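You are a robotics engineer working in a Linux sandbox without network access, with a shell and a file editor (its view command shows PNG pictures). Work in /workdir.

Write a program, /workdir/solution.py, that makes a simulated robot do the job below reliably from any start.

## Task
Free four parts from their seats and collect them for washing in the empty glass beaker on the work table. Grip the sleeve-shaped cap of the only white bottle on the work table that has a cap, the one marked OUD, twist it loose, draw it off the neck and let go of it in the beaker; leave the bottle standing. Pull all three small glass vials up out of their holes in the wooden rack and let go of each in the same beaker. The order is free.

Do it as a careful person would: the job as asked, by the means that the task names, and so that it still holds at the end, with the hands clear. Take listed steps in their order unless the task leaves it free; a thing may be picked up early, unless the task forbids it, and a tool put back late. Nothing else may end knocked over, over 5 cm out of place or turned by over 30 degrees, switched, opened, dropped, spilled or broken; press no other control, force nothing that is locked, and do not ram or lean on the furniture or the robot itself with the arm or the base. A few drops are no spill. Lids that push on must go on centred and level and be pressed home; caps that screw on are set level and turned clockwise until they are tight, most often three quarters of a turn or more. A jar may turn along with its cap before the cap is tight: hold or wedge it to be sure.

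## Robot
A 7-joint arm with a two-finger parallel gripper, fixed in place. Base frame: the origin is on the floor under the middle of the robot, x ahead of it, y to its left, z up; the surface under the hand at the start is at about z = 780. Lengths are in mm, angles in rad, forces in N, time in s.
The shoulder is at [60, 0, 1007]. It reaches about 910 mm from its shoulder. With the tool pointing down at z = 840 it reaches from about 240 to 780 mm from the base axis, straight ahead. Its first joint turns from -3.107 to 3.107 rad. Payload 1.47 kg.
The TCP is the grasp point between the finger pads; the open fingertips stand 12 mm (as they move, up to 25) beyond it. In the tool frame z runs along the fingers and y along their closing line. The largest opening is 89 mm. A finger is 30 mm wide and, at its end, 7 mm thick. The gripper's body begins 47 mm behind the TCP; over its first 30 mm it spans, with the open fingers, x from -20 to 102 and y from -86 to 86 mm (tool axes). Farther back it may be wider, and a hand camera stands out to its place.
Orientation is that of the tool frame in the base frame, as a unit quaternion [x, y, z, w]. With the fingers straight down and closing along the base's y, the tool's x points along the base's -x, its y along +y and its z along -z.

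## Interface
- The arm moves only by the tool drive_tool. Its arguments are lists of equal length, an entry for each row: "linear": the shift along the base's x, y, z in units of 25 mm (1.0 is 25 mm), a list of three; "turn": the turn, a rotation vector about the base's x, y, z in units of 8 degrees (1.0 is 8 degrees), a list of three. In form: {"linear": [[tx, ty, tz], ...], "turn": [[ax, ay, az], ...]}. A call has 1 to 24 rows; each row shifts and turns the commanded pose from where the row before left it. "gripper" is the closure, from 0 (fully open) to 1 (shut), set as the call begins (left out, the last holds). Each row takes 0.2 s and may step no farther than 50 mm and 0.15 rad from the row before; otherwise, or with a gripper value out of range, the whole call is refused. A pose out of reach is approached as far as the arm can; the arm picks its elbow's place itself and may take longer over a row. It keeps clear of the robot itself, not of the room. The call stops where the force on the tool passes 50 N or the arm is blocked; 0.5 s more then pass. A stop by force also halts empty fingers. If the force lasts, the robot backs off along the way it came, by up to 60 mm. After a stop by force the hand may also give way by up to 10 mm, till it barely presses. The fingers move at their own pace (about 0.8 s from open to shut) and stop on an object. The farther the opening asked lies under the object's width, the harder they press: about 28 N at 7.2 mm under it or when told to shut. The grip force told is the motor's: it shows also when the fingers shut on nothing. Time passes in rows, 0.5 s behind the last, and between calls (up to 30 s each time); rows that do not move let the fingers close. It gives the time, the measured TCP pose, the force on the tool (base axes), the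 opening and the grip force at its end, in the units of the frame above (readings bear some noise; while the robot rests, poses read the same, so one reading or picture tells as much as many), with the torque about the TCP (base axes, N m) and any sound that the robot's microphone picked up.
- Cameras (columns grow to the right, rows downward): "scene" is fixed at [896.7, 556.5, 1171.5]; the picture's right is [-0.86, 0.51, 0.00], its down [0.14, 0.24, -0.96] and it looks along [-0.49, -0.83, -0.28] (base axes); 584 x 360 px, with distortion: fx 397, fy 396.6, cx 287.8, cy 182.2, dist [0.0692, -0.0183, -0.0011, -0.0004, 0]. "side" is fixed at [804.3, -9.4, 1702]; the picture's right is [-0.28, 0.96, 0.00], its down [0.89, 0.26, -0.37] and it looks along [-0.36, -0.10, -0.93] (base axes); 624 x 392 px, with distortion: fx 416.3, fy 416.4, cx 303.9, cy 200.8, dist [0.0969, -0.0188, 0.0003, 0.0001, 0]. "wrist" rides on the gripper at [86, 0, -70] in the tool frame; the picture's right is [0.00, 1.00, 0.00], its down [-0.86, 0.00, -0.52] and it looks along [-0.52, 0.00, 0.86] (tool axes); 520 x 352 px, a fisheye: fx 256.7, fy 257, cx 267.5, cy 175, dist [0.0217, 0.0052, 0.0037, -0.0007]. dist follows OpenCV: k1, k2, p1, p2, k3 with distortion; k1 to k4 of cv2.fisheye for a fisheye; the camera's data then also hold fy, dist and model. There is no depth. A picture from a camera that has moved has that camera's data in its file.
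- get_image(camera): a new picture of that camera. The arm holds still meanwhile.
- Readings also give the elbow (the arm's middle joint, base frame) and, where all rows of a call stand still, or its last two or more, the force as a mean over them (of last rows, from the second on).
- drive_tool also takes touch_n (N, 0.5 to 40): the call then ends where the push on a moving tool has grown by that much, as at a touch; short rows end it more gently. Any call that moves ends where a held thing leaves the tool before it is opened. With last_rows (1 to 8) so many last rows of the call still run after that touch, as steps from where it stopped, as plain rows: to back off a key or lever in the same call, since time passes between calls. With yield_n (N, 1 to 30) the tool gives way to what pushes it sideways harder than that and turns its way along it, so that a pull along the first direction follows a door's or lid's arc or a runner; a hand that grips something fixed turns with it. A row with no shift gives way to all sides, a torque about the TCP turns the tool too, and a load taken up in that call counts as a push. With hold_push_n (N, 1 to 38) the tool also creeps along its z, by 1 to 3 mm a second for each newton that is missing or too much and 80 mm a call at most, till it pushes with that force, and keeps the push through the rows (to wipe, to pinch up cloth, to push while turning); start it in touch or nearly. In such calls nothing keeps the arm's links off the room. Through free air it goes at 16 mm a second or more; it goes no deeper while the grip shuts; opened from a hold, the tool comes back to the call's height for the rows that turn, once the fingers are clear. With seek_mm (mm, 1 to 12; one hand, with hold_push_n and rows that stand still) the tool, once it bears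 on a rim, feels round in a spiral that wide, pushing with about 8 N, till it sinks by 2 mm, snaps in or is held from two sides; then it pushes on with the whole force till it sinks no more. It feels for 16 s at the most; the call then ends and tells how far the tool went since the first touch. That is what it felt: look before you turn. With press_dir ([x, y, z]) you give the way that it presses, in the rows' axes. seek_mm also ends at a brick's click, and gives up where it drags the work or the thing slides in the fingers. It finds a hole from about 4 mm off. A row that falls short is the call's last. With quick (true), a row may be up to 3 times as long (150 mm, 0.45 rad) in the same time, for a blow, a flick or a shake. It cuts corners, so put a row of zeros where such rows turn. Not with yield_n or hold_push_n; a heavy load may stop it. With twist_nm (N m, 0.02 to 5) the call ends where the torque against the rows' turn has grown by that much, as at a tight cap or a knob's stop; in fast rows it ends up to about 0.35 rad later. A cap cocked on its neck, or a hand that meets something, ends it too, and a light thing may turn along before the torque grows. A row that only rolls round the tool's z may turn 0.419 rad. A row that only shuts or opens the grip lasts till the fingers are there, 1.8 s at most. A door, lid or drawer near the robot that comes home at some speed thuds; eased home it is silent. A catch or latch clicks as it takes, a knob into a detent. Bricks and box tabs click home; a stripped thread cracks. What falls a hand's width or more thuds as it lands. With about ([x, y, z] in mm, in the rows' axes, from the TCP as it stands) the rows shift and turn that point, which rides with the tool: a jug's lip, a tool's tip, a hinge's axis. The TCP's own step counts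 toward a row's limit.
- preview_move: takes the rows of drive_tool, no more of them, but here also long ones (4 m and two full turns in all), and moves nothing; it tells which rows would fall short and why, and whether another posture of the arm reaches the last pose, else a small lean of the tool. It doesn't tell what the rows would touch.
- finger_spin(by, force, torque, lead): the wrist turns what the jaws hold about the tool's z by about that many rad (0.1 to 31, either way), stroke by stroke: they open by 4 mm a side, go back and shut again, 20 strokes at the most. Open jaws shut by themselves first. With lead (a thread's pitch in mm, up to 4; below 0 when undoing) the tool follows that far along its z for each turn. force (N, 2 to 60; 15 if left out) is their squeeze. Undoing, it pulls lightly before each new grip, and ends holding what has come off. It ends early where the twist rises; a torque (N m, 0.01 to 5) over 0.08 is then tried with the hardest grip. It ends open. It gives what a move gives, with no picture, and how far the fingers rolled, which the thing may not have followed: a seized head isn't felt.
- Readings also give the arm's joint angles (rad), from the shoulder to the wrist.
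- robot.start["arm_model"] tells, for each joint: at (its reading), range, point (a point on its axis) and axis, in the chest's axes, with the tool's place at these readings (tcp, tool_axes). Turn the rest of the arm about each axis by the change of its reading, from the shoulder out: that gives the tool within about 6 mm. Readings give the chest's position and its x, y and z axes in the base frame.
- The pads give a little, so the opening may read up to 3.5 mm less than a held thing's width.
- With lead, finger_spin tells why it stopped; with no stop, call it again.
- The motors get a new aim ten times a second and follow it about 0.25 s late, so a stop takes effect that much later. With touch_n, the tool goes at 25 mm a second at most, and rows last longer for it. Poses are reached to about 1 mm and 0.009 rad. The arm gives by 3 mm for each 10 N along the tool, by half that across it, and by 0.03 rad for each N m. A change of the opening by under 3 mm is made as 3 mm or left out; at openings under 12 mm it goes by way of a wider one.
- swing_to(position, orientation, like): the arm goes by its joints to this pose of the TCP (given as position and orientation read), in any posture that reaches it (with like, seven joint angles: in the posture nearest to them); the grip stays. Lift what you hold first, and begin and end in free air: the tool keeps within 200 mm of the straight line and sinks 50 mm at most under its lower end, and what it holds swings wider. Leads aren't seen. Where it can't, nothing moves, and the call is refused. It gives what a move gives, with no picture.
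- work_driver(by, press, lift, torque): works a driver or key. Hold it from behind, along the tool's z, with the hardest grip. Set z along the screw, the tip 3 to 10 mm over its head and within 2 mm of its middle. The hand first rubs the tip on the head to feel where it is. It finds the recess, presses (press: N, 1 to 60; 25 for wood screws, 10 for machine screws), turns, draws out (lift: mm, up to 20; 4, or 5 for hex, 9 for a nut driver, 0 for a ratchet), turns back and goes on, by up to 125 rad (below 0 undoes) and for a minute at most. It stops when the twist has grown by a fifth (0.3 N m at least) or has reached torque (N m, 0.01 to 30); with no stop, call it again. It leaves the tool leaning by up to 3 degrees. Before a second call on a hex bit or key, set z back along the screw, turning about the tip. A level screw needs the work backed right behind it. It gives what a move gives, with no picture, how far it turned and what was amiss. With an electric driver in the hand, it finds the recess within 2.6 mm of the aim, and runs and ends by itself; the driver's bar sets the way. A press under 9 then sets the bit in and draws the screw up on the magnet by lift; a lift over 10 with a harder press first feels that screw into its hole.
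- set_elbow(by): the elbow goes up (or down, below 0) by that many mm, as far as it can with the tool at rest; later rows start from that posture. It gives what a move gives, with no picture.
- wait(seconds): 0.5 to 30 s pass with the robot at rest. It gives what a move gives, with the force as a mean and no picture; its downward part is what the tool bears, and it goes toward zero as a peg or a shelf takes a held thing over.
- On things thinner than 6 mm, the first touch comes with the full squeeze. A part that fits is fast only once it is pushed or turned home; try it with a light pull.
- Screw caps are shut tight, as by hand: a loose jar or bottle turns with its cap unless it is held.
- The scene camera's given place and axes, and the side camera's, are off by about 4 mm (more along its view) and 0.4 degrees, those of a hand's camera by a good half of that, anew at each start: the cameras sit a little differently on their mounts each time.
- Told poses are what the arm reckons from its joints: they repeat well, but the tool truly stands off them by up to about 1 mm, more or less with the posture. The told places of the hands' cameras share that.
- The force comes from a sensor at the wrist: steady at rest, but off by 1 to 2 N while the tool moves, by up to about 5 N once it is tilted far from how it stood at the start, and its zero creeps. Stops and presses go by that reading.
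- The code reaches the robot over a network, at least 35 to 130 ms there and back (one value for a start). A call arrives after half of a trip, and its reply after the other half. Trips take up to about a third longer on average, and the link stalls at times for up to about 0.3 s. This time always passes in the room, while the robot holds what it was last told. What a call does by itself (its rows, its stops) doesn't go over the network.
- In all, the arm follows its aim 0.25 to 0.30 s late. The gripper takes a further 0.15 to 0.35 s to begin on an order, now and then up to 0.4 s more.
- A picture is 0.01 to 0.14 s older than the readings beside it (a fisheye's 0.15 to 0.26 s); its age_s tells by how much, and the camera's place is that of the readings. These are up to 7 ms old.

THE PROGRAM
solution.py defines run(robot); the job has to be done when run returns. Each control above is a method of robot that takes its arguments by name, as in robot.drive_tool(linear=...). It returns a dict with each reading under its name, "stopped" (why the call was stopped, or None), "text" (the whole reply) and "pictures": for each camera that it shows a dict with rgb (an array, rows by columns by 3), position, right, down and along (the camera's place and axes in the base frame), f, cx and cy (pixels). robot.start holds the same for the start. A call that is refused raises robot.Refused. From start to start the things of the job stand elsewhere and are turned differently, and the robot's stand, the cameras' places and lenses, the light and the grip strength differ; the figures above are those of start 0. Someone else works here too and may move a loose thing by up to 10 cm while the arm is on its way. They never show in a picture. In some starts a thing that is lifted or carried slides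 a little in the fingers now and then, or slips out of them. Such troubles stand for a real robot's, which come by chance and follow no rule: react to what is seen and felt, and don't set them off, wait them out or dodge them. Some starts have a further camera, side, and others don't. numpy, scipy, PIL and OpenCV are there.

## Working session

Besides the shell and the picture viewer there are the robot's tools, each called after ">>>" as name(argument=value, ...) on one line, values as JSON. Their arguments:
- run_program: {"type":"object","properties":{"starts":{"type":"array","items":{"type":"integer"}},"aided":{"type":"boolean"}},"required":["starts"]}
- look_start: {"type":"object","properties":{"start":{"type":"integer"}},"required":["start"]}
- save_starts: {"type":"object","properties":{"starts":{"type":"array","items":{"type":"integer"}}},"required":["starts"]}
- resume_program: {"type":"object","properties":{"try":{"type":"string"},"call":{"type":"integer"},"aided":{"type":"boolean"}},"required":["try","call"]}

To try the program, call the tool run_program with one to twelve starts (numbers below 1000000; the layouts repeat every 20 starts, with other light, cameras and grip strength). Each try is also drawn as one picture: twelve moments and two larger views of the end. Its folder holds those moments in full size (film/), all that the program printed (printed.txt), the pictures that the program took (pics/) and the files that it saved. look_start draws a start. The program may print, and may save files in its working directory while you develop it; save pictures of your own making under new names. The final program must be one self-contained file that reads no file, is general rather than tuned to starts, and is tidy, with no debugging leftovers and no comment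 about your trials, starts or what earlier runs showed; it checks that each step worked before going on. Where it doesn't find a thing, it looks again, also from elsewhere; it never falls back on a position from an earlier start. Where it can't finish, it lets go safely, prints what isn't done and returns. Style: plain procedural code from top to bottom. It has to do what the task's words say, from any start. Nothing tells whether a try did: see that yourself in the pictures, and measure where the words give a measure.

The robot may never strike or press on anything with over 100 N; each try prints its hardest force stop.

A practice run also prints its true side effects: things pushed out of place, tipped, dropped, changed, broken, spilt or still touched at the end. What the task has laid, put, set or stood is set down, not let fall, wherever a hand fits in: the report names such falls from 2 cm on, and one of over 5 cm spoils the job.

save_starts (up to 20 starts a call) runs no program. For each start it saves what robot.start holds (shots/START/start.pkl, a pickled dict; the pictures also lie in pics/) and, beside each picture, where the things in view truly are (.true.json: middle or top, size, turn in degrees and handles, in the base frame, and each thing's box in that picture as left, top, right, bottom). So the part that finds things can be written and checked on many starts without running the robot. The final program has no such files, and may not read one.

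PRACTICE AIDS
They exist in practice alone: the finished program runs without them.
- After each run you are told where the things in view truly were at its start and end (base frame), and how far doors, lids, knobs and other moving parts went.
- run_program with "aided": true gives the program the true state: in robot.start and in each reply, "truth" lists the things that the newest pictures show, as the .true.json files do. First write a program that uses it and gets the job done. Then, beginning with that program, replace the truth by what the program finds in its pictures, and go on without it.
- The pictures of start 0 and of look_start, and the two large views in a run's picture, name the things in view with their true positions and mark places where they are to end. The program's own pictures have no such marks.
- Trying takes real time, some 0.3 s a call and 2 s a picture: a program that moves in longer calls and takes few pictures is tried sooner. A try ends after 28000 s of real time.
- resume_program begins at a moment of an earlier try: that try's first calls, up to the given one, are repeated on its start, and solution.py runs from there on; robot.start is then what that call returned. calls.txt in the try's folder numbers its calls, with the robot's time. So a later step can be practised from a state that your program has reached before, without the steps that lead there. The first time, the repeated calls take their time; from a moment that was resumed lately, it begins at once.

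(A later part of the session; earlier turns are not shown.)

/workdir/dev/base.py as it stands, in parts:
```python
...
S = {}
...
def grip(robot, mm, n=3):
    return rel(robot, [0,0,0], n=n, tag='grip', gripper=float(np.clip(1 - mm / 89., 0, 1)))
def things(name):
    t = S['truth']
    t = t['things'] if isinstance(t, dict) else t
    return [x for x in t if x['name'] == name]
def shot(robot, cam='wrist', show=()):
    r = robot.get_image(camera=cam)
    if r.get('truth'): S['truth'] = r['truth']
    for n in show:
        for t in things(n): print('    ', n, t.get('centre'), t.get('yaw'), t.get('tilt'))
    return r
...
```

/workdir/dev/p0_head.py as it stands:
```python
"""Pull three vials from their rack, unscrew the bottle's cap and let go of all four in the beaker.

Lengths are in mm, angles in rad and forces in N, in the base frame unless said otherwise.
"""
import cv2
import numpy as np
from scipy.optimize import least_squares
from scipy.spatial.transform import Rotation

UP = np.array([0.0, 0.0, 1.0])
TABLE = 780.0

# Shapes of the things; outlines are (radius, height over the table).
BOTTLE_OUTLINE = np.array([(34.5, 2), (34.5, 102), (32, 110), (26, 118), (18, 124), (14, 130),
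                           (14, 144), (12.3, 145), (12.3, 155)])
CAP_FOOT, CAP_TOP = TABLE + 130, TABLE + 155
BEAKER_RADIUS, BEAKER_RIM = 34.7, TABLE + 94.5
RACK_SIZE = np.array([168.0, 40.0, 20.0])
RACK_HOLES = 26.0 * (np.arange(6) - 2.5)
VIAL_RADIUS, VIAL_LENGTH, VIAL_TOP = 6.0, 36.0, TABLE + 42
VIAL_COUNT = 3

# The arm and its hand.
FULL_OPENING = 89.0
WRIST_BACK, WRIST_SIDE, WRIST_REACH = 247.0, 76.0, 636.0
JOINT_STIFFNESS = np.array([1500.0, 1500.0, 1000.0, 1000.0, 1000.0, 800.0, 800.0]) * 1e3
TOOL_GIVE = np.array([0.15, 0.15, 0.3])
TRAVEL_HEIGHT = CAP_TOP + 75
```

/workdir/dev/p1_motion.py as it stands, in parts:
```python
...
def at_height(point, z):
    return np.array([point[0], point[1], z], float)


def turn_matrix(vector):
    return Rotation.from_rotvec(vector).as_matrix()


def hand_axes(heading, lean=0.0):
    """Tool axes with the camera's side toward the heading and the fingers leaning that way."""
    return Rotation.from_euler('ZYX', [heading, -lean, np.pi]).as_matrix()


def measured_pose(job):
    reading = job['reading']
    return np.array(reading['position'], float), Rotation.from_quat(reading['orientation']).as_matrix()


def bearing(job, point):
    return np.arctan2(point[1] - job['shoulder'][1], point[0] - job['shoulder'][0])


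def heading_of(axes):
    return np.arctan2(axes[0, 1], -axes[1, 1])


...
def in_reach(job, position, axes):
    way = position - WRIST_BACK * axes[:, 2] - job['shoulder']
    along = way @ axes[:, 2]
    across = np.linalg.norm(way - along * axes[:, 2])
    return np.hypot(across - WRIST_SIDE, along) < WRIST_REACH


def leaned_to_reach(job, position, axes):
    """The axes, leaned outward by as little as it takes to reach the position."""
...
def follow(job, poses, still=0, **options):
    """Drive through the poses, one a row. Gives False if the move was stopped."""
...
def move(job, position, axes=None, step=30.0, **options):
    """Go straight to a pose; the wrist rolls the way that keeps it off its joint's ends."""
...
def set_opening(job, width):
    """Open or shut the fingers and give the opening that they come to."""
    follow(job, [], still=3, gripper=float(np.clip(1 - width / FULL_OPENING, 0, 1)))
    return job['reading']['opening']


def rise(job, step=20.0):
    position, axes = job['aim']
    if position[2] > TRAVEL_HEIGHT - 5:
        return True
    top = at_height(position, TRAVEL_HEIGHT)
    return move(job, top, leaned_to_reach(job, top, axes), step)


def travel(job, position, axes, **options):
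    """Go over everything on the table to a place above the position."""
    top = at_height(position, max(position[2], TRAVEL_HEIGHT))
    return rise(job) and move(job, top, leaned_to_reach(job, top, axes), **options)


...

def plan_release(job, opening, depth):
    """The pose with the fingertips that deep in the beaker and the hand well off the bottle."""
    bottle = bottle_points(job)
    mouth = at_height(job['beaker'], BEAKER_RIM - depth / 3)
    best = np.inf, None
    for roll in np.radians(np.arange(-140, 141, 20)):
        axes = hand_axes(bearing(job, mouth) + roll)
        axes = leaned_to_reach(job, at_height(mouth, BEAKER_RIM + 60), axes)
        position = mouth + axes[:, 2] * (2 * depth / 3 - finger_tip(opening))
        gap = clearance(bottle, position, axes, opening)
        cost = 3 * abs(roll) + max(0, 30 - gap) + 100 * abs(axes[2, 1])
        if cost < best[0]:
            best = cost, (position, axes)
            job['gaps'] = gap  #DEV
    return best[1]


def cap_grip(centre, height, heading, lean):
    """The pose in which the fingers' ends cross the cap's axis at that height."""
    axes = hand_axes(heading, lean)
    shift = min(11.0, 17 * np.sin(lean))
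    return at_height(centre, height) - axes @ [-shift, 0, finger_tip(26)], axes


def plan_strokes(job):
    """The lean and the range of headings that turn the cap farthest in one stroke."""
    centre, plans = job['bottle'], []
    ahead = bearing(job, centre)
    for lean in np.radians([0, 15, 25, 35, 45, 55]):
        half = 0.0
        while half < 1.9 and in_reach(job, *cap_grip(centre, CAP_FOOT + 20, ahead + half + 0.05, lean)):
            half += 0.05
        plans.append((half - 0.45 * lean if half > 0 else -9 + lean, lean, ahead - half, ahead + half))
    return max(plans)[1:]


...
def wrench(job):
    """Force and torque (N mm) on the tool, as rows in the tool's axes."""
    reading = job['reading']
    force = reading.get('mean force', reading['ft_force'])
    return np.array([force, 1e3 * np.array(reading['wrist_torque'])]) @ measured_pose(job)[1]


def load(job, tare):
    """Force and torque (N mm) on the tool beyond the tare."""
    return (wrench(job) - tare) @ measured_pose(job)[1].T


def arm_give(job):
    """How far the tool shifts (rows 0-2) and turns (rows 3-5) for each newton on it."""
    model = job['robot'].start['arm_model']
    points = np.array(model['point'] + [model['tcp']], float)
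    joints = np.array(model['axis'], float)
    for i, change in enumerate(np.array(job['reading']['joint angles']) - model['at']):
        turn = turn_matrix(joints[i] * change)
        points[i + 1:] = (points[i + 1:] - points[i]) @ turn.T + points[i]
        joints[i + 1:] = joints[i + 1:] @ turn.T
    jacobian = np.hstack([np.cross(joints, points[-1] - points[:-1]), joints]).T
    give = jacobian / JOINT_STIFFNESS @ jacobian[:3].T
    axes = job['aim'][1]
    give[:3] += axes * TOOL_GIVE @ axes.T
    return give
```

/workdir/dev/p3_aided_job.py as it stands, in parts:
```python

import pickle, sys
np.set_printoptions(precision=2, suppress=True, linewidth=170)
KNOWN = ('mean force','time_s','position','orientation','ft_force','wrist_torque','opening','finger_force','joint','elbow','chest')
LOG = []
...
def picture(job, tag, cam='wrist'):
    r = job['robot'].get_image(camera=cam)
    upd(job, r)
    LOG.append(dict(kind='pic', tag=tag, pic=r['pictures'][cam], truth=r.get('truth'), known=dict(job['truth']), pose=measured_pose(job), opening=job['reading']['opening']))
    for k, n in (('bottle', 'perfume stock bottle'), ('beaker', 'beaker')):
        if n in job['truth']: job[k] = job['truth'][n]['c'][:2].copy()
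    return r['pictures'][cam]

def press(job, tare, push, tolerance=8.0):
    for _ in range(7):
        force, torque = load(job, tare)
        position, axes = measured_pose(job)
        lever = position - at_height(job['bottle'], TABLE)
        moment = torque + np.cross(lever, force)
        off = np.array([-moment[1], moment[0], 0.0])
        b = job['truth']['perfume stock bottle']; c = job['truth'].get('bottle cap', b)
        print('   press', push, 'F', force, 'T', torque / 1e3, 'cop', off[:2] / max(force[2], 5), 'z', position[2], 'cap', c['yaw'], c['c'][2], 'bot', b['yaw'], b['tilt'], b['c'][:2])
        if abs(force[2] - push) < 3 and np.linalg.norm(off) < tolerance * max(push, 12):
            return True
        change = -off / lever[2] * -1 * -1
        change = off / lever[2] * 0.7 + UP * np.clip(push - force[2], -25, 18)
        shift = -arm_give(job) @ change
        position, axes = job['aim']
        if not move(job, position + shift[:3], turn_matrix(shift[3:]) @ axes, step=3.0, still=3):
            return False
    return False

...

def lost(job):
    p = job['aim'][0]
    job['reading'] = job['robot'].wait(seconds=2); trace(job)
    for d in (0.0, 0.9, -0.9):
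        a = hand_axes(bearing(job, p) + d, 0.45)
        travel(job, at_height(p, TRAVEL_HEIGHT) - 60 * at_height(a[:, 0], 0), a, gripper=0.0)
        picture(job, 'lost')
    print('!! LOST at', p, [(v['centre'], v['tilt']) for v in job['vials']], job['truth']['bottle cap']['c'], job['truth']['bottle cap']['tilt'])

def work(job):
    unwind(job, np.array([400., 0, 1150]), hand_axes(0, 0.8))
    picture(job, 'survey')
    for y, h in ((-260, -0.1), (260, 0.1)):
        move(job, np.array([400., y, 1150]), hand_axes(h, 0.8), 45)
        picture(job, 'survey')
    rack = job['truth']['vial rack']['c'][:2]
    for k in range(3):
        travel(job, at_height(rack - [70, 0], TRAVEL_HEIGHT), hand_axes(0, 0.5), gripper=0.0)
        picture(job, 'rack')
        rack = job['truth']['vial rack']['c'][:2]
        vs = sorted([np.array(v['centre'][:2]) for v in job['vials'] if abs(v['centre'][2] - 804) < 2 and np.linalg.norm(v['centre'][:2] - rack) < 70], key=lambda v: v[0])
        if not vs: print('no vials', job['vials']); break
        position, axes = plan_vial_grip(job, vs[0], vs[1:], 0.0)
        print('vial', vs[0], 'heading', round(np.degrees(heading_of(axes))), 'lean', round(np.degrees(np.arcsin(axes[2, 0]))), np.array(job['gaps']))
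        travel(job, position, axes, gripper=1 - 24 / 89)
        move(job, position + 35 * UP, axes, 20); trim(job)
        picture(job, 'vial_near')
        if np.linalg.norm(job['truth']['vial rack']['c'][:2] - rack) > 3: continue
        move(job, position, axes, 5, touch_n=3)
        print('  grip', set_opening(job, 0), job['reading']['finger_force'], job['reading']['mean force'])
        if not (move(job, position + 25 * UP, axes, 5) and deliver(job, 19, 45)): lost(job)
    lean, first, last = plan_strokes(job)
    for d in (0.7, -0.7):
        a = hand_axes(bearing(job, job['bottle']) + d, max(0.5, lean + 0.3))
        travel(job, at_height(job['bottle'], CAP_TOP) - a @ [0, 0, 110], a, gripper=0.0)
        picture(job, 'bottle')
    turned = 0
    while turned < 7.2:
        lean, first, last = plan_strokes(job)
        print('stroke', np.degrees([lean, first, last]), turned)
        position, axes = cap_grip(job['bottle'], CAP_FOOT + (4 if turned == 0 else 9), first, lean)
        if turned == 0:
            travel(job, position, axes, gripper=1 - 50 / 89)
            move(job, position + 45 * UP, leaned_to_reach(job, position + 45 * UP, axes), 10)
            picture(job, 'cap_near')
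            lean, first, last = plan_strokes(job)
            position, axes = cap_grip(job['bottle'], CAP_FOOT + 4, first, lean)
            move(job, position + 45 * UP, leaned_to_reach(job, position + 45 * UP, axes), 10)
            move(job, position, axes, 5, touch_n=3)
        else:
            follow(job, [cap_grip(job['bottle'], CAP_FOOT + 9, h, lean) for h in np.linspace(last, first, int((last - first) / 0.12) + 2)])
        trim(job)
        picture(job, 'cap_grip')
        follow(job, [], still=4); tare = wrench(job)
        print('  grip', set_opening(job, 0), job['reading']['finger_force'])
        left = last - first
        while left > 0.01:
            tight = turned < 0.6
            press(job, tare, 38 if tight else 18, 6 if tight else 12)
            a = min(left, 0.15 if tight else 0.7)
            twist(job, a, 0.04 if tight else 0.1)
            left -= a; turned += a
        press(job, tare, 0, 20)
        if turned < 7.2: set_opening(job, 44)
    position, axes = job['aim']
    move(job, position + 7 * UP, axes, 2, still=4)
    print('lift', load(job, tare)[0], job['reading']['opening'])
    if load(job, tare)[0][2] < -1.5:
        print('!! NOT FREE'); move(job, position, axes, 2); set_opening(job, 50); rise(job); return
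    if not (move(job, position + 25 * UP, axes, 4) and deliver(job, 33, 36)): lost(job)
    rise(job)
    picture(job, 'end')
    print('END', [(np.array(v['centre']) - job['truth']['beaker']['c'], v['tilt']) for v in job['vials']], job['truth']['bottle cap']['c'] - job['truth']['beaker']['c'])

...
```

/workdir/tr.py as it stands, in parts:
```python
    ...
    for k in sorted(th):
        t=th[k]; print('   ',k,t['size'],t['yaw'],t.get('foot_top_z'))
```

View /workdir/runs/011_start2/film.png

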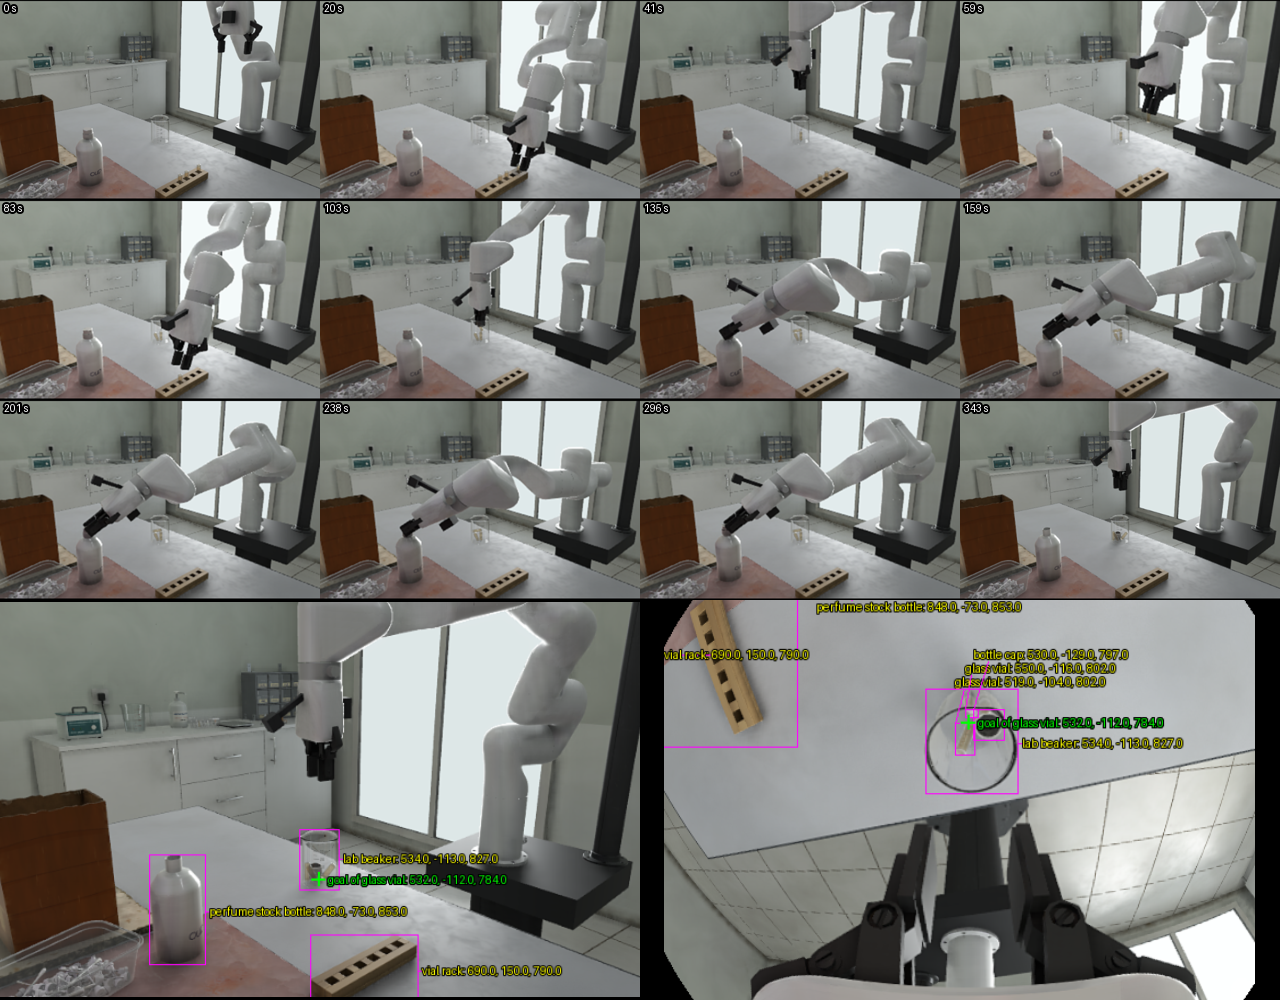

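```bash
cd /workdir; sed -n 55,66p runs/009_start0/calls.txt | tr '\n' ';'; cat > dev/bias.py <<'E'
import sys,pickle; sys.path.insert(0,'dev')
exec(open('dev/p0_head.py').read()+open('dev/p1_motion.py').read())
np.set_printoptions(precision=2, suppress=True, linewidth=170)
L=pickle.load(open(sys.argv[1]+'/log.pkl','rb'))
last=None
for e in L:
    if e['kind']=='move' and (e['r']['opening']>29 or e['r']['opening']<22) and 'mean force' in e['r']:
        job=dict(reading=e['r']); p,A=measured_pose(job)
        print(e['r']['time_s'],round(np.degrees(heading_of(A))),round(np.degrees(np.arcsin(A[2,0]))),np.array(e['r']['mean force']),e['r']['wrist_torque'],wrench(job)[0], e['r']['elbow'][2])
E
python3 dev/bias.py runs/011_start2
cat dev/base.py > solution.py; cat >> solution.py <<'E'
def show(*names):
    for n in names:
        print('     ', n, [(t['centre'], t['yaw'], t['tilt']) for t in things(n)])
def run(robot):
    import os
    rng = np.random.default_rng(int.from_bytes(os.urandom(4), 'little'))
    S['r'] = robot.start
    o = rng.uniform(-1.5, 1.5, 3); w = rng.choice([28.5, 31]); print(o, w)
    move(robot, np.array([632,-55,863]) + o, step=12)
    shot(robot); show('bottle cap')
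    grip(robot, w); show('bottle cap', 'lab beaker')
E
```

```text
55 92.3 s drive_tool;56 94.1 s drive_tool;57 96.2 s drive_tool;58 96.3 s get_image;59 98.3 s drive_tool;60 98.4 s get_image;61 99.3 s drive_tool;62 99.4 s get_image;63 101.8 s drive_tool;64 105.1 s drive_tool;65 105.2 s get_image;66 105.3 s get_image;21.3 0 22 [-0.06 -0.49  0.11] [0.08, 0.02, 0.04] [-0.01  0.49 -0.13] 1263.9
28.9 -13 0 [-0.34 -0.1  -0.01] [0.03, -0.05, 0.0] [-0.31  0.17  0.01] 1298.1
31.4 -13 0 [-0.35  0.06  0.11] [-0.01, -0.03, -0.01] [-0.35  0.02 -0.11] 1295.0
37.5 -13 0 [-0.37 -0.16 -0.08] [0.01, -0.06, -0.01] [-0.32  0.24  0.08] 1283.1
54.5 0 22 [-0.09 -0.71  0.2 ] [0.05, -0.03, 0.03] [-0.01  0.71 -0.22] 1242.0
63.7 -13 0 [-0.52  0.02  0.11] [-0.01, -0.04, 0.0] [-0.51  0.1  -0.11] 1299.0
66.2 -13 0 [-0.46 -0.06  0.07] [-0.01, -0.05, -0.01] [-0.43  0.16 -0.07] 1296.0
73.0 -13 0 [-0.3  -0.25  0.05] [0.04, -0.04, -0.01] [-0.24  0.31 -0.05] 1287.0
87.9 0 22 [-0.3  -0.49  0.42] [0.07, -0.01, 0.02] [-0.12  0.49 -0.5 ] 1230.2
95.7 -13 0 [-0.79 -0.21  0.18] [0.03, -0.12, -0.01] [-0.72  0.39 -0.18] 1298.9
98.2 -13 0 [-0.5  -0.13  0.42] [0.02, -0.08, 0.0] [-0.46  0.24 -0.42] 1296.0
105.6 -14 0 [-0.49 -0.03 -0.01] [-0.01, -0.08, 0.0] [-0.47  0.14  0.01] 1287.1
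123.4 -61 56 [ 1.05 -0.88 -0.03] [0.06, 0.1, -0.07] [ 0.68 -0.48  1.09] 1040.0
128.4 -61 55 [ 1.13 -0.84  0.01] [0.11, 0.12, -0.05] [ 0.75 -0.57  1.05] 1024.0
179.0 53 56 [-0.74  0.03 -0.4 ] [-0.03, -0.04, -0.07] [-0.58 -0.6  -0.11] 1082.9
184.9 -61 55 [ 1.19 -0.96  0.01] [0.07, 0.11, -0.07] [ 0.83 -0.57  1.15] 1028.0
227.4 53 55 [-0.76  0.13 -0.41] [-0.06, -0.04, -0.08] [-0.56 -0.67 -0.05] 1096.9
233.9 -61 55 [ 1.05 -0.97 -0.07] [0.07, 0.08, -0.05] [ 0.72 -0.45  1.15] 1029.1
269.8 53 54 [-0.81 -0.14 -0.26] [-0.04, -0.03, -0.06] [-0.57 -0.56 -0.33] 1102.0
276.3 -61 55 [ 1.2  -1.    0.02] [0.08, 0.13, -0.08] [ 0.85 -0.58  1.18] 1030.0
339.6 -13 0 [-0.5  -0.66  0.37] [0.07, -0.08, -0.01] [-0.34  0.76 -0.37] 1244.0
```

>>> resume_program(try="009_start0", call=61, aided=true)

```text
start 0: the program ran to its end; ended at 103 s after 3 calls; force stops 0; side effects: none; picture: runs/012_start0/film.png
truly, at the start (base frame, mm): perfume stock bottle middle [578.0, -232.0, 853.0], turned -93.0 degrees; beaker top [632.0, -55.0, 784.0], turned -150.0 degrees; glass vial middle [675.0, 50.0, 804.0], turned 90.0 degrees; glass vial middle [753.0, 50.0, 804.0], turned 90.0 degrees; glass vial middle [727.0, 50.0, 804.0], turned 90.0 degrees; lab beaker middle [634.0, -54.0, 827.0], turned -150.0 degrees; bottle cap middle [578.0, -232.0, 922.0], turned -93.0 degrees; vial rack middle [740.0, 50.0, 790.0], turned 0.0 degrees
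truly, at the end (base frame, mm): perfume stock bottle middle [577.0, -230.0, 853.0], turned -92.0 degrees; beaker top [632.0, -55.0, 784.0], turned -150.0 degrees; glass vial middle [675.0, 50.0, 804.0], turned 90.0 degrees; glass vial middle [753.0, 50.0, 804.0], turned 90.0 degrees; glass vial middle [727.0, 50.0, 804.0], turned 90.0 degrees; lab beaker middle [634.0, -55.0, 827.0], turned -150.0 degrees; vial rack middle [740.0, 50.0, 790.0], turned 0.0 degrees; vial stopper middle [995.0, -164.0, 785.0], turned -127.0 degrees; vial stopper middle [994.0, -171.0, 794.0], turned -130.0 degrees; vial stopper middle [1000.0, -162.0, 788.0], turned -173.0 degrees; vial stopper middle [994.0, -166.0, 789.0], turned -145.0 degrees; vial stopper middle [995.0, -175.0, 788.0], turned -4.0 degrees; vial stopper middle [1013.0, -162.0, 788.0], turned -118.0 degrees; vial stopper middle [1028.0, -139.0, 785.0], turned -65.0 degrees; vial stopper middle [1005.0, -181.0, 787.0], turned -124.0 degrees; vial stopper middle [1005.0, -154.0, 794.0], turned -103.0 degrees
[ 0.88 -1.27 -0.93] 28.5
move [633.3, -55.5, 861.8] F [-0.4, 0.2, 0.3] T [-0.02, -0.05, 0.0] o 24.5 28.2  
      bottle cap [([632.0, -56.0, 833.0], -111.0, 0)]
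grip [633.2, -55.5, 861.8] F [-0.27, -0.07, 0.32] T [0.03, -0.04, -0.01] o 28.0 0.0  
      bottle cap [([636.0, -62.0, 797.0], -110.0, 0)]
      lab beaker [([634.0, -55.0, 827.0], -150.0, 0)]
```

>>> resume_program(try="009_start0", call=61, aided=true)

```text
start 0: the program ran to its end; ended at 103 s after 3 calls; force stops 0; side effects: none; picture: runs/013_start0/film.png
truly, at the start (base frame, mm): perfume stock bottle middle [578.0, -232.0, 853.0], turned -93.0 degrees; beaker top [632.0, -55.0, 784.0], turned -150.0 degrees; glass vial middle [675.0, 50.0, 804.0], turned 90.0 degrees; glass vial middle [753.0, 50.0, 804.0], turned 90.0 degrees; glass vial middle [727.0, 50.0, 804.0], turned 90.0 degrees; lab beaker middle [634.0, -54.0, 827.0], turned -150.0 degrees; bottle cap middle [578.0, -232.0, 922.0], turned -93.0 degrees; vial rack middle [740.0, 50.0, 790.0], turned 0.0 degrees
truly, at the end (base frame, mm): perfume stock bottle middle [577.0, -230.0, 853.0], turned -92.0 degrees; beaker top [632.0, -55.0, 784.0], turned -149.0 degrees; glass vial middle [675.0, 50.0, 804.0], turned 90.0 degrees; glass vial middle [753.0, 50.0, 804.0], turned 90.0 degrees; glass vial middle [727.0, 50.0, 804.0], turned 90.0 degrees; lab beaker middle [634.0, -54.0, 827.0], turned -149.0 degrees; vial rack middle [740.0, 50.0, 790.0], turned 0.0 degrees; vial stopper middle [995.0, -164.0, 785.0], turned -127.0 degrees; vial stopper middle [994.0, -171.0, 794.0], turned -130.0 degrees; vial stopper middle [1000.0, -162.0, 788.0], turned -173.0 degrees; vial stopper middle [994.0, -166.0, 789.0], turned -145.0 degrees; vial stopper middle [995.0, -175.0, 788.0], turned -4.0 degrees; vial stopper middle [1013.0, -162.0, 788.0], turned -118.0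 degrees; vial stopper middle [1028.0, -139.0, 785.0], turned -65.0 degrees; vial stopper middle [1005.0, -181.0, 787.0], turned -124.0 degrees; vial stopper middle [1005.0, -154.0, 794.0], turned -103.0 degrees
[ 0.86  0.11 -1.13] 28.5
move [633.4, -54.6, 861.6] F [-0.3, 0.0, 0.1] T [0.01, -0.04, 0.01] o 24.5 28.2  
      bottle cap [([632.0, -55.0, 833.0], -111.0, 0)]
grip [633.3, -54.7, 861.7] F [-0.1, -0.21, 0.23] T [0.05, -0.03, 0.0] o 28.0 0.0  
      bottle cap [([633.0, -57.0, 797.0], -108.0, 0)]
      lab beaker [([634.0, -54.0, 827.0], -149.0, 0)]
```

>>> resume_program(try="009_start0", call=61, aided=true)

```text
start 0: the program ran to its end; ended at 103 s after 3 calls; force stops 0; side effects: none; picture: runs/014_start0/film.png
truly, at the start (base frame, mm): perfume stock bottle middle [578.0, -232.0, 853.0], turned -93.0 degrees; beaker top [632.0, -55.0, 784.0], turned -150.0 degrees; glass vial middle [675.0, 50.0, 804.0], turned 90.0 degrees; glass vial middle [753.0, 50.0, 804.0], turned 90.0 degrees; glass vial middle [727.0, 50.0, 804.0], turned 90.0 degrees; lab beaker middle [634.0, -54.0, 827.0], turned -150.0 degrees; bottle cap middle [578.0, -232.0, 922.0], turned -93.0 degrees; vial rack middle [740.0, 50.0, 790.0], turned 0.0 degrees
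truly, at the end (base frame, mm): perfume stock bottle middle [577.0, -230.0, 853.0], turned -92.0 degrees; beaker top [632.0, -56.0, 784.0], turned -150.0 degrees; glass vial middle [675.0, 50.0, 804.0], turned 90.0 degrees; glass vial middle [753.0, 50.0, 804.0], turned 90.0 degrees; glass vial middle [727.0, 50.0, 804.0], turned 90.0 degrees; lab beaker middle [634.0, -55.0, 827.0], turned -150.0 degrees; vial rack middle [740.0, 50.0, 790.0], turned 0.0 degrees; vial stopper middle [995.0, -164.0, 785.0], turned -127.0 degrees; vial stopper middle [994.0, -171.0, 794.0], turned -130.0 degrees; vial stopper middle [1000.0, -162.0, 788.0], turned -173.0 degrees; vial stopper middle [994.0, -166.0, 789.0], turned -145.0 degrees; vial stopper middle [995.0, -175.0, 788.0], turned -4.0 degrees; vial stopper middle [1013.0, -162.0, 788.0], turned -118.0 degrees; vial stopper middle [1005.0, -181.0, 787.0], turned -124.0 degrees; vial stopper middle [1028.0, -139.0, 785.0], turned -65.0 degrees; vial stopper middle [1005.0, -154.0, 794.0], turned -103.0 degrees
[ 0.55 -0.9  -0.73] 28.5
move [632.9, -55.8, 861.8] F [-0.2, 0.0, 0.1] T [0.01, -0.04, 0.01] o 24.5 28.2  
      bottle cap [([632.0, -56.0, 833.0], -111.0, 0)]
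grip [632.5, -55.7, 861.6] F [-0.09, -0.1, 0.01] T [0.03, -0.02, 0.0] o 28.0 0.1  
      bottle cap [([633.0, -63.0, 797.0], -109.0, 0)]
      lab beaker [([634.0, -55.0, 827.0], -150.0, 0)]
```

```bash
cd /workdir; python3 - <<'E'
import pickle
L=pickle.load(open('runs/011_start2/log.pkl','rb'))
seen={}
for e in L:
    for t in (e.get('truth') or []): seen[t['name']]=t
for k,t in seen.items(): print(k,t.get('centre'),t['size'],t.get('foot_top_z'))
s=open('dev/p1_motion.py').read()
i=s.index('def arm_give')
s=s[:i]+'''def arm_give(job):
    """How far the tool shifts and turns (rows) under each force and torque on it (columns)."""
    model = job['robot'].start['arm_model']
    points = np.array(model['point'] + [model['tcp']], float)
    joints = np.array(model['axis'], float)
    for i, change in enumerate(np.array(job['reading']['joint angles']) - model['at']):
        turn = turn_matrix(joints[i] * change)
        points[i + 1:] = (points[i + 1:] - points[i]) @ turn.T + points[i]
        joints[i + 1:] = joints[i + 1:] @ turn.T
    jacobian = np.hstack([np.cross(joints, points[-1] - points[:-1]), joints]).T
    in_tool = np.kron(np.eye(2), job['aim'][1])
    return jacobian / JOINT_STIFFNESS @ jacobian.T + in_tool * TOOL_GIVE @ in_tool.T


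def press_along(job, poses, first_force, last_force):
    """Take the gripped cap through the poses, aiming so far beyond them that the arm bears these forces."""
    give, aims = arm_give(job), []
    for i, (position, axes) in enumerate(poses):
        force = first_force + (last_force - first_force) * min(1.0, (i + 1) / min(len(poses), 5))
        lever = at_height(job['bottle'], CAP_FOOT + 10) - position
        bend = give @ np.concatenate([force, np.cross(lever, force)])
        aims.append((position - bend[:3], turn_matrix(-bend[3:]) @ axes))
    return follow(job, aims, still=2)


def footing(job, tare):
    """The push on the bottle, how far off the middle of its base it bears, and the twist on its cap."""
    force, torque = load(job, tare)
    moment = torque + np.cross(measured_pose(job)[0] - at_height(job['bottle'], TABLE), force)
    return force[2], np.array([-moment[1], moment[0]]) / max(force[2], 8.0), -moment[2]
'''
open('dev/p1_motion.py','w').write(s)
s=open('dev/p1_motion.py').read()
s=s.replace('''def plan_release(job, opening, depth):''','''def plan_release(job, opening, depth, lean):''').replace('''axes = hand_axes(bearing(job, mouth) + roll)
        axes = leaned_to_reach(job, at_height(mouth, BEAKER_RIM + 60), axes)''','''wanted = hand_axes(bearing(job, mouth) + roll, lean)
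        axes = leaned_to_reach(job, mouth - 80 * wanted[:, 2], wanted)''').replace('''100 * abs(axes[2, 1])''','''60 * np.linalg.norm(axes[:, 2] - wanted[:, 2])''')
s=s.replace("[0, 15, 25, 35, 45, 55]","[0, 15, 25, 35, 45]")
open('dev/p1_motion.py','w').write(s)
s=open('dev/p0_head.py').read()
s=s.replace("[1500.0, 1500.0, 1000.0, 1000.0, 1000.0, 800.0, 800.0]) * 1e3","[1500.0, 1500.0, 1000.0, 1000.0, 1000.0, 800.0, 800.0]) * 0.8e3").replace("[0.15, 0.15, 0.3]","[0.15, 0.15, 0.3, 3e-5, 3e-5, 3e-5]")
open('dev/p0_head.py','w').write(s)

s=open('dev/p3_aided_job.py').read()
s=s.replace("KNOWN = (","KNOWN = ('stops so far',")
a=s.index('def press('); b=s.index('def lost(')
s=s[:a]+'''def stroke(job, lean, first, last, tight):
    tare = wrench(job)
    print('  grip', set_opening(job, 0), job['reading']['finger_force'])
    height = CAP_FOOT + 6
    heading, bearing_force = first, np.zeros(3)
    target, goal = UP * (30 if tight else 22), first
    for _ in range(20):
        rows = max(int((goal - heading) / (0.05 if tight else 0.13)) + 1, int(np.linalg.norm(target - bearing_force) / 6) + 1)
        poses = [cap_grip(job['bottle'], height, h, lean) for h in np.linspace(heading, goal, rows + 1)[1:]]
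        ok = press_along(job, poses, bearing_force, target)
        heading, bearing_force = goal, target
        push, off, twist = footing(job, tare)
        position, axes = measured_pose(job)
        b = job['truth']['perfume stock bottle']; c = job['truth'].get('bottle cap', b)
        print('   h %.0f ff' % np.degrees(heading - first), target, 'push %.1f' % push, 'off', off, 'twist %.0f' % twist, 'z', position[2], 'cap', c['yaw'], c['c'][2], 'bot', b['yaw'], b['tilt'], b['c'][:2], job['bottle'], job['reading']['opening'])
        if not ok: break
        side = axes[:2, 1]
        slip = side * (side @ (position[:2] + 18 * axes[:2, 2] - job['bottle'])) * (np.linalg.norm(off) < 25)
        job['bottle'] = job['bottle'] + slip
        if heading > last - 1e-3: break
        if tight and heading - first > 0.5: tight = False
        wanted = 35 if tight else 22
        target = bearing_force * wanted / max(push, 0.7 * wanted)
        target[:2] += 0.8 * off * wanted / 160 + slip / 0.5
        if np.linalg.norm(off) < (12 if tight else 25) and push > wanted - (3 if tight else 8):
            goal = min(last, heading + (0.28 if tight else 0.9))
    if ok:
        press_along(job, [cap_grip(job['bottle'], height + 0.5 * (last - first), heading, lean)] * 4, bearing_force, UP * 1.0)
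    set_opening(job, 42)
    return heading

def deliver(job, opening, depth, lean=0.0):
    position, axes = plan_release(job, opening, depth, lean)
    if not travel(job, position - axes[:, 2] * (depth + 75), axes): return False
    picture(job, 'beaker_hover')
    position, axes = plan_release(job, opening, depth, lean)
    if not move(job, position - axes[:, 2] * (depth + 40), axes, 15): return False
    picture(job, 'beaker_near')
    position, axes = plan_release(job, opening, depth, lean)
    if not move(job, position - axes[:, 2] * (depth + 35), axes, 15): return False
    if not move(job, position, axes, 5, touch_n=3):
        move(job, job['aim'][0] + 3 * UP)
    print('release', job['reading']['position'], job['reading']['opening'], 'gap', round(job['gaps']), 'lean', np.degrees(np.arccos(-axes[2, 2])).round())
    set_opening(job, job['reading']['opening'] + 5)
    move(job, position - axes[:, 2] * (depth + 30), axes, 15)
    picture(job, 'beaker_after')
    return True

'''+s[b:]
a=s.index("    lean, first, last = plan_strokes(job)\n    for d in"); b=s.index("    rise(job)\n    picture(job, 'end')")
s=s[:a]+s[b:]
s=s.replace("    rack = job['truth']['vial rack']['c'][:2]\n    for k in range(3):","""    lean, first, last = plan_strokes(job)
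    for d in (0.7, -0.7):
        a = hand_axes(bearing(job, job['bottle']) + d, max(0.5, lean + 0.2))
        travel(job, at_height(job['bottle'], CAP_TOP) - a @ [0, 0, 110], a, gripper=0.0)
        picture(job, 'bottle')
    lean, first, last = plan_strokes(job)
    position, axes = cap_grip(job['bottle'], CAP_FOOT + 6, first, lean)
    travel(job, position, axes, gripper=1 - 55 / 89)
    move(job, position + 35 * UP, leaned_to_reach(job, position + 35 * UP, axes), 15)
    picture(job, 'cap_near')
    lean, first, last = plan_strokes(job)
    print('strokes', np.degrees([lean, first, last]))
    position, axes = cap_grip(job['bottle'], CAP_FOOT + 6, first, lean)
    move(job, position + 30 * UP, leaned_to_reach(job, position + 30 * UP, axes), 10)
    move(job, position, axes, 5, touch_n=3, still=3)
    picture(job, 'cap_grip')
    turned = 0
    while True:
        h = stroke(job, lean, first, min(last, first + 7.0 - turned), turned == 0)
        turned += h - first
        if turned > 6.9: break
        follow(job, [cap_grip(job['bottle'], CAP_FOOT + 6, x, lean) for x in np.linspace(h, first, int((h - first) / (0.14 if lean else 0.3)) + 2)], still=3)
    ahead = bearing(job, job['bottle'])
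    small = next(x for x in np.arange(0, 1.2, 0.03) if in_reach(job, *cap_grip(job['bottle'], CAP_TOP + 15, ahead, x)))
    follow(job, [cap_grip(job['bottle'], CAP_FOOT + 6 + 12 * s, h + s * (ahead - h), lean + s * (small - lean)) for s in np.linspace(0, 1, int((abs(h - ahead) + abs(small - lean)) / 0.14) + 3)], still=3)
    tare = wrench(job)
    print('  grip', set_opening(job, 0), 'lean', np.degrees(small))
    position, axes = job['aim']
    ok = move(job, position + 6 * UP, axes, 2, still=3)
    print('lift', load(job, tare)[0], job['reading']['opening'])
    if load(job, tare)[0][2] < -1.5:
        print('!! NOT FREE'); move(job, position, axes, 2); set_opening(job, 50); rise(job)
    elif not (ok and move(job, position + 22 * UP, axes, 4) and deliver(job, 30, 37 - 16 * min(small, 0.44), min(small, 0.44))): lost(job)
    rack = job['truth']['vial rack']['c'][:2]
    for k in range(3):""")
s=s.replace("job['truth']['bottle cap']['c'] - job['truth']['beaker']['c'])","job['truth']['bottle cap']['c'] - job['truth']['beaker']['c'], job['truth']['bottle cap']['tilt'])")
s=s.replace("import pickle, sys\n","""import pickle, sys, builtins
OUT = open('trace.txt', 'w')
def print(*a):
    builtins.print(*a, file=OUT, flush=True)
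    if str(a[0]).startswith('!!'): builtins.print(*a)
""")
open('dev/p3_aided_job.py','w').write(s)
E
cat dev/p0_head.py dev/p1_motion.py dev/p3_aided_job.py > solution.py
```

```text
perfume stock bottle [848.0, -73.0, 853.0] [69.0, 69.0, 146.0] [780.0, 926.0]
beaker None [47.0, 47.0] None
glass vial [550.0, -116.0, 802.0] [12.0, 12.0, 36.0] [783.0, 822.0]
lab beaker [534.0, -113.0, 827.0] [75.0, 71.0, 95.0] [780.0, 875.0]
vial rack [690.0, 150.0, 790.0] [168.0, 40.0, 20.0] [780.0, 800.0]
bottle cap [530.0, -129.0, 797.0] [28.0, 28.0, 25.0] [784.0, 809.0]
Traceback (most recent call last):
  File "<stdin>", line 6, in <module>
KeyError: 'size'
```

>>> run_program(starts=[5,8,14,9], aided=true)

```text
start 5: the program ran to its end; ended at 261 s after 149 calls; force stops 0; side effects: none; picture: runs/015_start5/film.png
truly, at the start (base frame, mm): perfume stock bottle middle [716.0, 281.0, 853.0], turned 72.0 degrees; beaker top [514.0, -123.0, 784.0], turned 84.0 degrees; glass vial middle [625.0, 200.0, 804.0], turned 90.0 degrees; glass vial middle [703.0, 200.0, 804.0], turned 90.0 degrees; glass vial middle [677.0, 200.0, 804.0], turned 90.0 degrees; lab beaker middle [514.0, -125.0, 827.0], turned 84.0 degrees
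truly, at the end (base frame, mm): perfume stock bottle middle [705.0, 283.0, 853.0], turned 126.0 degrees; beaker top [514.0, -123.0, 784.0], turned 84.0 degrees; glass vial middle [507.0, -123.0, 802.0], turned 75.0 degrees; glass vial middle [529.0, -113.0, 790.0], turned -145.0 degrees; glass vial middle [522.0, -131.0, 790.0], turned 20.0 degrees; bottle cap middle [705.0, 283.0, 922.0], turned 126.0 degrees; vial rack middle [690.0, 200.0, 790.0], turned 0.0 degrees; cleaning cloth middle [954.0, 215.0, 784.0], its own corners [[901.0, 291.0, 785.0], [873.0, 174.0, 783.0], [1006.0, 140.0, 784.0], [1033.0, 254.0, 786.0]], 98% lying open; vial stopper middle [945.0, -14.0, 785.0], turned -127.0 degrees; vial stopper middle [950.0, -12.0, 788.0], turned -173.0 degrees; vial stopper middle [944.0, -21.0, 794.0], turned -130.0 degrees; vial stopper middle [963.0, -12.0, 788.0], turned -118.0 degrees; vial stopper middle [975.0, -2.0, 797.0], turned 11.0 degrees; vial stopper middle [978.0, 11.0, 785.0], turned -65.0 degrees; cotton bud middle [1057.0, 146.0, 782.0], turned -132.0 degrees; vial stopper middle [955.0, -4.0, 794.0], turned -103.0 degrees
 -17.0 922.0 bot -18.0 0 [709. 282.]
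  ## ['follow', 'move', 'press'] 235.1 [706.0, 285.0, 943.8] 26.7 ['stops so far: 2']
   press 18 F [ 1.62  0.34 13.9 ] T [ 0.   -0.05  0.01] cop [-17.53  -0.95] z 943.8 cap -17.0 922.0 bot -18.0 0 [709. 282.]
  ## ['follow', 'move', 'press'] 236.7 [706.2, 285.0, 943.8] 26.7 ['stops so far: 2']
   press 18 F [ 0.24  0.34 17.14] T [ 0.   -0.03 -0.03] cop [-2.35 -0.24] z 943.8 cap -17.0 922.0 bot -17.0 0 [709. 282.]
  ## ['follow', 'twist', 'work'] 239.4 [704.9, 282.9, 943.8] 26.7 ['stops so far: 2']
   press 18 F [-0.5   0.41 16.65] T [-0.09  0.06 -0.2 ] cop [-1.91 -8.5 ] z 943.8 cap 22.0 922.0 bot 22.0 0 [709. 282.]
  ## ['follow', 'twist', 'work'] 242.1 [705.3, 280.7, 943.7] 26.7 ['stops so far: 2']
   press 18 F [ 0.14  0.78 16.27] T [-0.06  0.01 -0.19] cop [ -5.05 -12.7 ] z 943.7 cap 61.0 922.0 bot 61.0 0 [709. 282.]
  ## ['follow', 'move', 'press'] 243.5 [705.4, 280.7, 943.7] 26.7 ['stops so far: 2']
   press 18 F [-1.87 -0.31 18.59] T [-0.08  0.07 -0.13] cop [ 9.82 -2.76] z 943.7 cap 61.0 922.0 bot 61.0 0 [709. 282.]
  ## ['follow', 'twist', 'work'] 246.2 [707.1, 279.8, 943.7] 26.7 ['stops so far: 2']
   press 18 F [-1.24  0.51 18.74] T [ 0.06 -0.11 -0.25] cop [15.52 -3.6 ] z 943.7 cap 100.0 922.0 bot 100.0 0 [708. 283.]
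  ## ['follow', 'move', 'press'] 247.7 [707.1, 279.9, 943.7] 26.7 ['stops so far: 2']
   press 18 F [-0.38 -0.15 17.72] T [ 0.04 -0.13 -0.19] cop [9.66 1.34] z 943.7 cap 100.0 922.0 bot 100.0 0 [708. 283.]
  ## ['follow', 'twist', 'work'] 250.1 [707.2, 279.4, 943.2] 26.4 ['stops so far: 2']
   press 0 F [-0.51  0.92 18.02] T [ 0.05 -0.21 -0.24] cop [15.48 -8.02] z 943.2 cap 126.0 922.0 bot 126.0 0 [706. 283.]
  ## ['follow', 'move', 'press'] 252.4 [707.4, 279.5, 943.3] 26.4 ['stops so far: 2']
   press 0 F [-0.69 -0.81  3.43] T [ 0.05 -0.24 -0.11] cop [70.44 35.49] z 943.3 cap 126.0 922.0 bot 126.0 0 [706. 283.]
  ## ['follow', 'move', 'press'] 253.8 [706.3, 279.6, 943.2] 26.4 ['stops so far: 2']
   press 0 F [ 0.45 -0.4   1.29] T [ 0.03 -0.12 -0.03] cop [ 9.17 19.22] z 943.2 cap 126.0 922.0 bot 126.0 0 [705. 283.]
  ## ['follow', 'move', 'work'] 256.1 [706.3, 279.4, 949.7] 26.4 ['stops so far: 2']
lift [-0.87  0.22 -3.87] 26.4
!! NOT FREE
  ## ['follow', 'move', 'work'] 257.6 [706.4, 280.0, 943.4] 26.4 ['stops so far: 2']
  ## ['follow', 'set_opening', 'work'] 259.4 [706.5, 279.9, 942.3] 50.4 ['stops so far: 2']
  ## ['follow', 'move', 'rise'] 260.9 [706.1, 279.9, 1009.6] 50.4 ['stops so far: 2']

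start 8: the program ran to its end; ended at 225 s after 133 calls; force stops 0; side effects: bottle oud/cap tipped; picture: runs/015_start8/film.png
truly, at the start (base frame, mm): perfume stock bottle middle [477.0, -330.0, 853.0], turned 18.0 degrees; beaker top [370.0, -310.0, 784.0], turned 118.0 degrees; glass vial middle [475.0, 50.0, 804.0], turned 90.0 degrees; glass vial middle [553.0, 50.0, 804.0], turned 90.0 degrees; glass vial middle [527.0, 50.0, 804.0], turned 90.0 degrees; bottle cap middle [477.0, -330.0, 922.0], turned 18.0 degrees; lab beaker middle [371.0, -312.0, 827.0], turned 118.0 degrees
truly, at the end (base frame, mm): perfume stock bottle middle [477.0, -330.0, 853.0], turned 20.0 degrees; beaker top [370.0, -309.0, 784.0], turned 119.0 degrees; glass vial middle [370.0, -291.0, 790.0], turned 87.0 degrees; glass vial middle [358.0, -314.0, 790.0], turned 59.0 degrees; lab beaker middle [371.0, -311.0, 827.0], turned 119.0 degrees; bottle cap middle [374.0, -305.0, 802.0], turned -30.0 degrees
23.0 bot 20.0 0 [ 477. -330.]
   press 18 F [ 0.74  0.3  19.45] T [-0.08 -0.06 -0.  ] cop [-2.68 -6.4 ] z 935.1 cap 45.0 923.0 bot 20.0 0 [ 477. -330.]
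   press 18 F [ 1.01  0.31 19.02] T [-0.03 -0.01 -0.03] cop [-7.65 -4.17] z 935.4 cap 85.0 923.0 bot 20.0 0 [ 477. -330.]
   press 18 F [ 1.   0.1 18.9] T [-0.05  0.04 -0.03] cop [-9.97 -3.45] z 935.5 cap 125.0 923.0 bot 20.0 0 [ 477. -330.]
   press 18 F [ 0.92  0.09 18.41] T [-0.11 -0.03 -0.04] cop [-5.71 -6.6 ] z 935.8 cap 165.0 924.0 bot 20.0 0 [ 477. -330.]
   press 18 F [ 0.12  0.47 20.41] T [ 0.09  0.01 -0.03] cop [-1.4   1.12] z 936.6 cap -155.0 924.0 bot 20.0 0 [ 477. -330.]
   press 0 F [ 0.34  0.69 20.23] T [ 0.04  0.09 -0.03] cop [-6.83 -3.17] z 936.8 cap -132.0 924.0 bot 20.0 0 [ 477. -330.]
   press 0 F [-0.65  0.8   3.87] T [-0.01  0.02  0.02] cop [ 17.45 -27.34] z 936.8 cap -132.0 924.0 bot 20.0 0 [ 477. -330.]
   press 0 F [-0.1  -0.09  0.09] T [-0.14 -0.01  0.  ] cop [  6.13 -25.56] z 936.9 cap -132.0 924.0 bot 20.0 0 [ 477. -330.]
stroke [   0.   -147.19   70.53] 3.8000000000000025
  grip 26.2 27.9
   press 18 F [-0.2   0.    0.01] T [ 0.02 -0.02 -0.  ] cop [10.5   3.97] z 944.2 cap -132.0 924.0 bot 20.0 0 [ 477. -330.]
   press 18 F [-0.67  0.34 15.05] T [-0.06 -0.01  0.01] cop [ 8.15 -7.9 ] z 944.2 cap -132.0 924.0 bot 20.0 0 [ 477. -330.]
   press 18 F [-0.7   0.42 15.88] T [ 0.02  0.06 -0.  ] cop [ 3.6  -3.27] z 944.5 cap -92.0 924.0 bot 20.0 0 [ 477. -330.]
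   press 18 F [-0.77  0.31 16.21] T [ 0.12  0.05 -0.02] cop [4.68 4.57] z 944.8 cap -52.0 925.0 bot 20.0 0 [ 477. -330.]
   press 18 F [-0.18  0.48 16.09] T [-0.01  0.1   0.  ] cop [-4.   -5.64] z 945.2 cap -12.0 925.0 bot 20.0 0 [ 477. -330.]
   press 18 F [ 0.98 -0.48 16.6 ] T [-0.01  0.05 -0.01] cop [-12.1    3.55] z 945.4 cap 28.0 925.0 bot 20.0 0 [ 477. -330.]
   press 18 F [ 0.65 -0.16 16.69] T [-0.1   0.08  0.  ] cop [-10.79  -4.39] z 945.4 cap 69.0 925.0 bot 20.0 0 [ 477. -330.]
   press 0 F [ 0.92 -0.38 16.67] T [-0.04  0.06 -0.  ] cop [-12.57   1.59] z 945.4 cap 86.0 925.0 bot 20.0 0 [ 477. -330.]
   press 0 F [ 1.01 -0.22  2.94] T [-0.08  0.1  -0.  ] cop [-53.98  -8.28] z 945.5 cap 86.0 925.0 bot 20.0 0 [ 477. -330.]
   press 0 F [0.21 0.06 0.13] T [-0.09  0.07  0.01] cop [-21.57 -19.69] z 946.5 cap 86.0 926.0 bot 20.0 0 [ 477. -330.]
lift [ 0.13  0.12 -0.11] 26.2
release [370.1, -309.5, 862.9] 26.2 gap 32
END [(array([ 0., 18.,  6.]), 90), (array([-12.,  -5.,   6.]), 91), (array([ 15., -13.,   6.]), 91)] [ 4.  4. 18.]

start 14: the program crashed; ended at 0 s after 1 calls; force stops 0; side effects: none; picture: runs/015_start14/film.png
truly, at the start (base frame, mm): perfume stock bottle middle [801.0, -96.0, 853.0], turned 29.0 degrees; beaker top [521.0, -209.0, 784.0], turned 39.0 degrees; glass vial middle [625.0, 150.0, 804.0], turned 90.0 degrees; glass vial middle [703.0, 150.0, 804.0], turned 90.0 degrees; glass vial middle [677.0, 150.0, 804.0], turned 90.0 degrees
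truly, at the end (base frame, mm): perfume stock bottle middle [801.0, -96.0, 853.0], turned 29.0 degrees; beaker top [521.0, -209.0, 784.0], turned 39.0 degrees; glass vial middle [625.0, 150.0, 804.0], turned 90.0 degrees; glass vial middle [703.0, 150.0, 804.0], turned 90.0 degrees; glass vial middle [677.0, 150.0, 804.0], turned 90.0 degrees
Traceback (most recent call last):
  File "solution.py", line 451, in run
    work(job)
    ~~~~^^^^^
  File "solution.py", line 380, in work
    unwind(job, np.array([400., 0, 1150]), hand_axes(0, 0.8))
    ~~~~~~^^^^^^^^^^^^^^^^^^^^^^^^^^^^^^^^^^^^^^^^^^^^^^^^^^^
  File "solution.py", line 144, in unwind
    job['reading'] = job['robot'].swing_to(position=position.tolist(), like=like,
                     ~~~~~~~~~~~~~~~~~~~~~^^^^^^^^^^^^^^^^^^^^^^^^^^^^^^^^^^^^^^^
Refused: it found no way there; nothing moved

start 9: the program crashed; ended at 10 s after 6 calls; force stops 0; side effects: none; picture: runs/015_start9/film.png
truly, at the start (base frame, mm): perfume stock bottle middle [535.0, -185.0, 853.0], turned 157.0 degrees; beaker top [691.0, -241.0, 784.0], turned -119.0 degrees; glass vial middle [753.0, 50.0, 804.0], turned 90.0 degrees; glass vial middle [727.0, 50.0, 804.0], turned 90.0 degrees
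truly, at the end (base frame, mm): perfume stock bottle middle [535.0, -185.0, 853.0], turned 157.0 degrees; beaker top [691.0, -241.0, 784.0], turned -119.0 degrees; glass vial middle [753.0, 50.0, 804.0], turned 90.0 degrees; glass vial middle [727.0, 50.0, 804.0], turned 90.0 degrees
Traceback (most recent call last):
  File "solution.py", line 451, in run
    work(job)
    ~~~~^^^^^
  File "solution.py", line 385, in work
    rack = job['truth']['vial rack']['c'][:2]
           ~~~~~~~~~~~~^^^^^^^^^^^^^
KeyError: 'vial rack'
```

```bash
cd /workdir; for d in $(ls -d runs/* | tail -4); do echo $d; cut -c1-170 $d/trace.txt | awk '/^   h /{n++; if(n>5) next} {print}'; done
```

```text
runs/015_start14
runs/015_start5
runs/015_start8
runs/015_start9cut: runs/015_start14/trace.txt: No such file or directory
cut: runs/015_start5/trace.txt: No such file or directory
cut: runs/015_start8/trace.txt: No such file or directory
cut: runs/015_start9/trace.txt: No such file or directory
```

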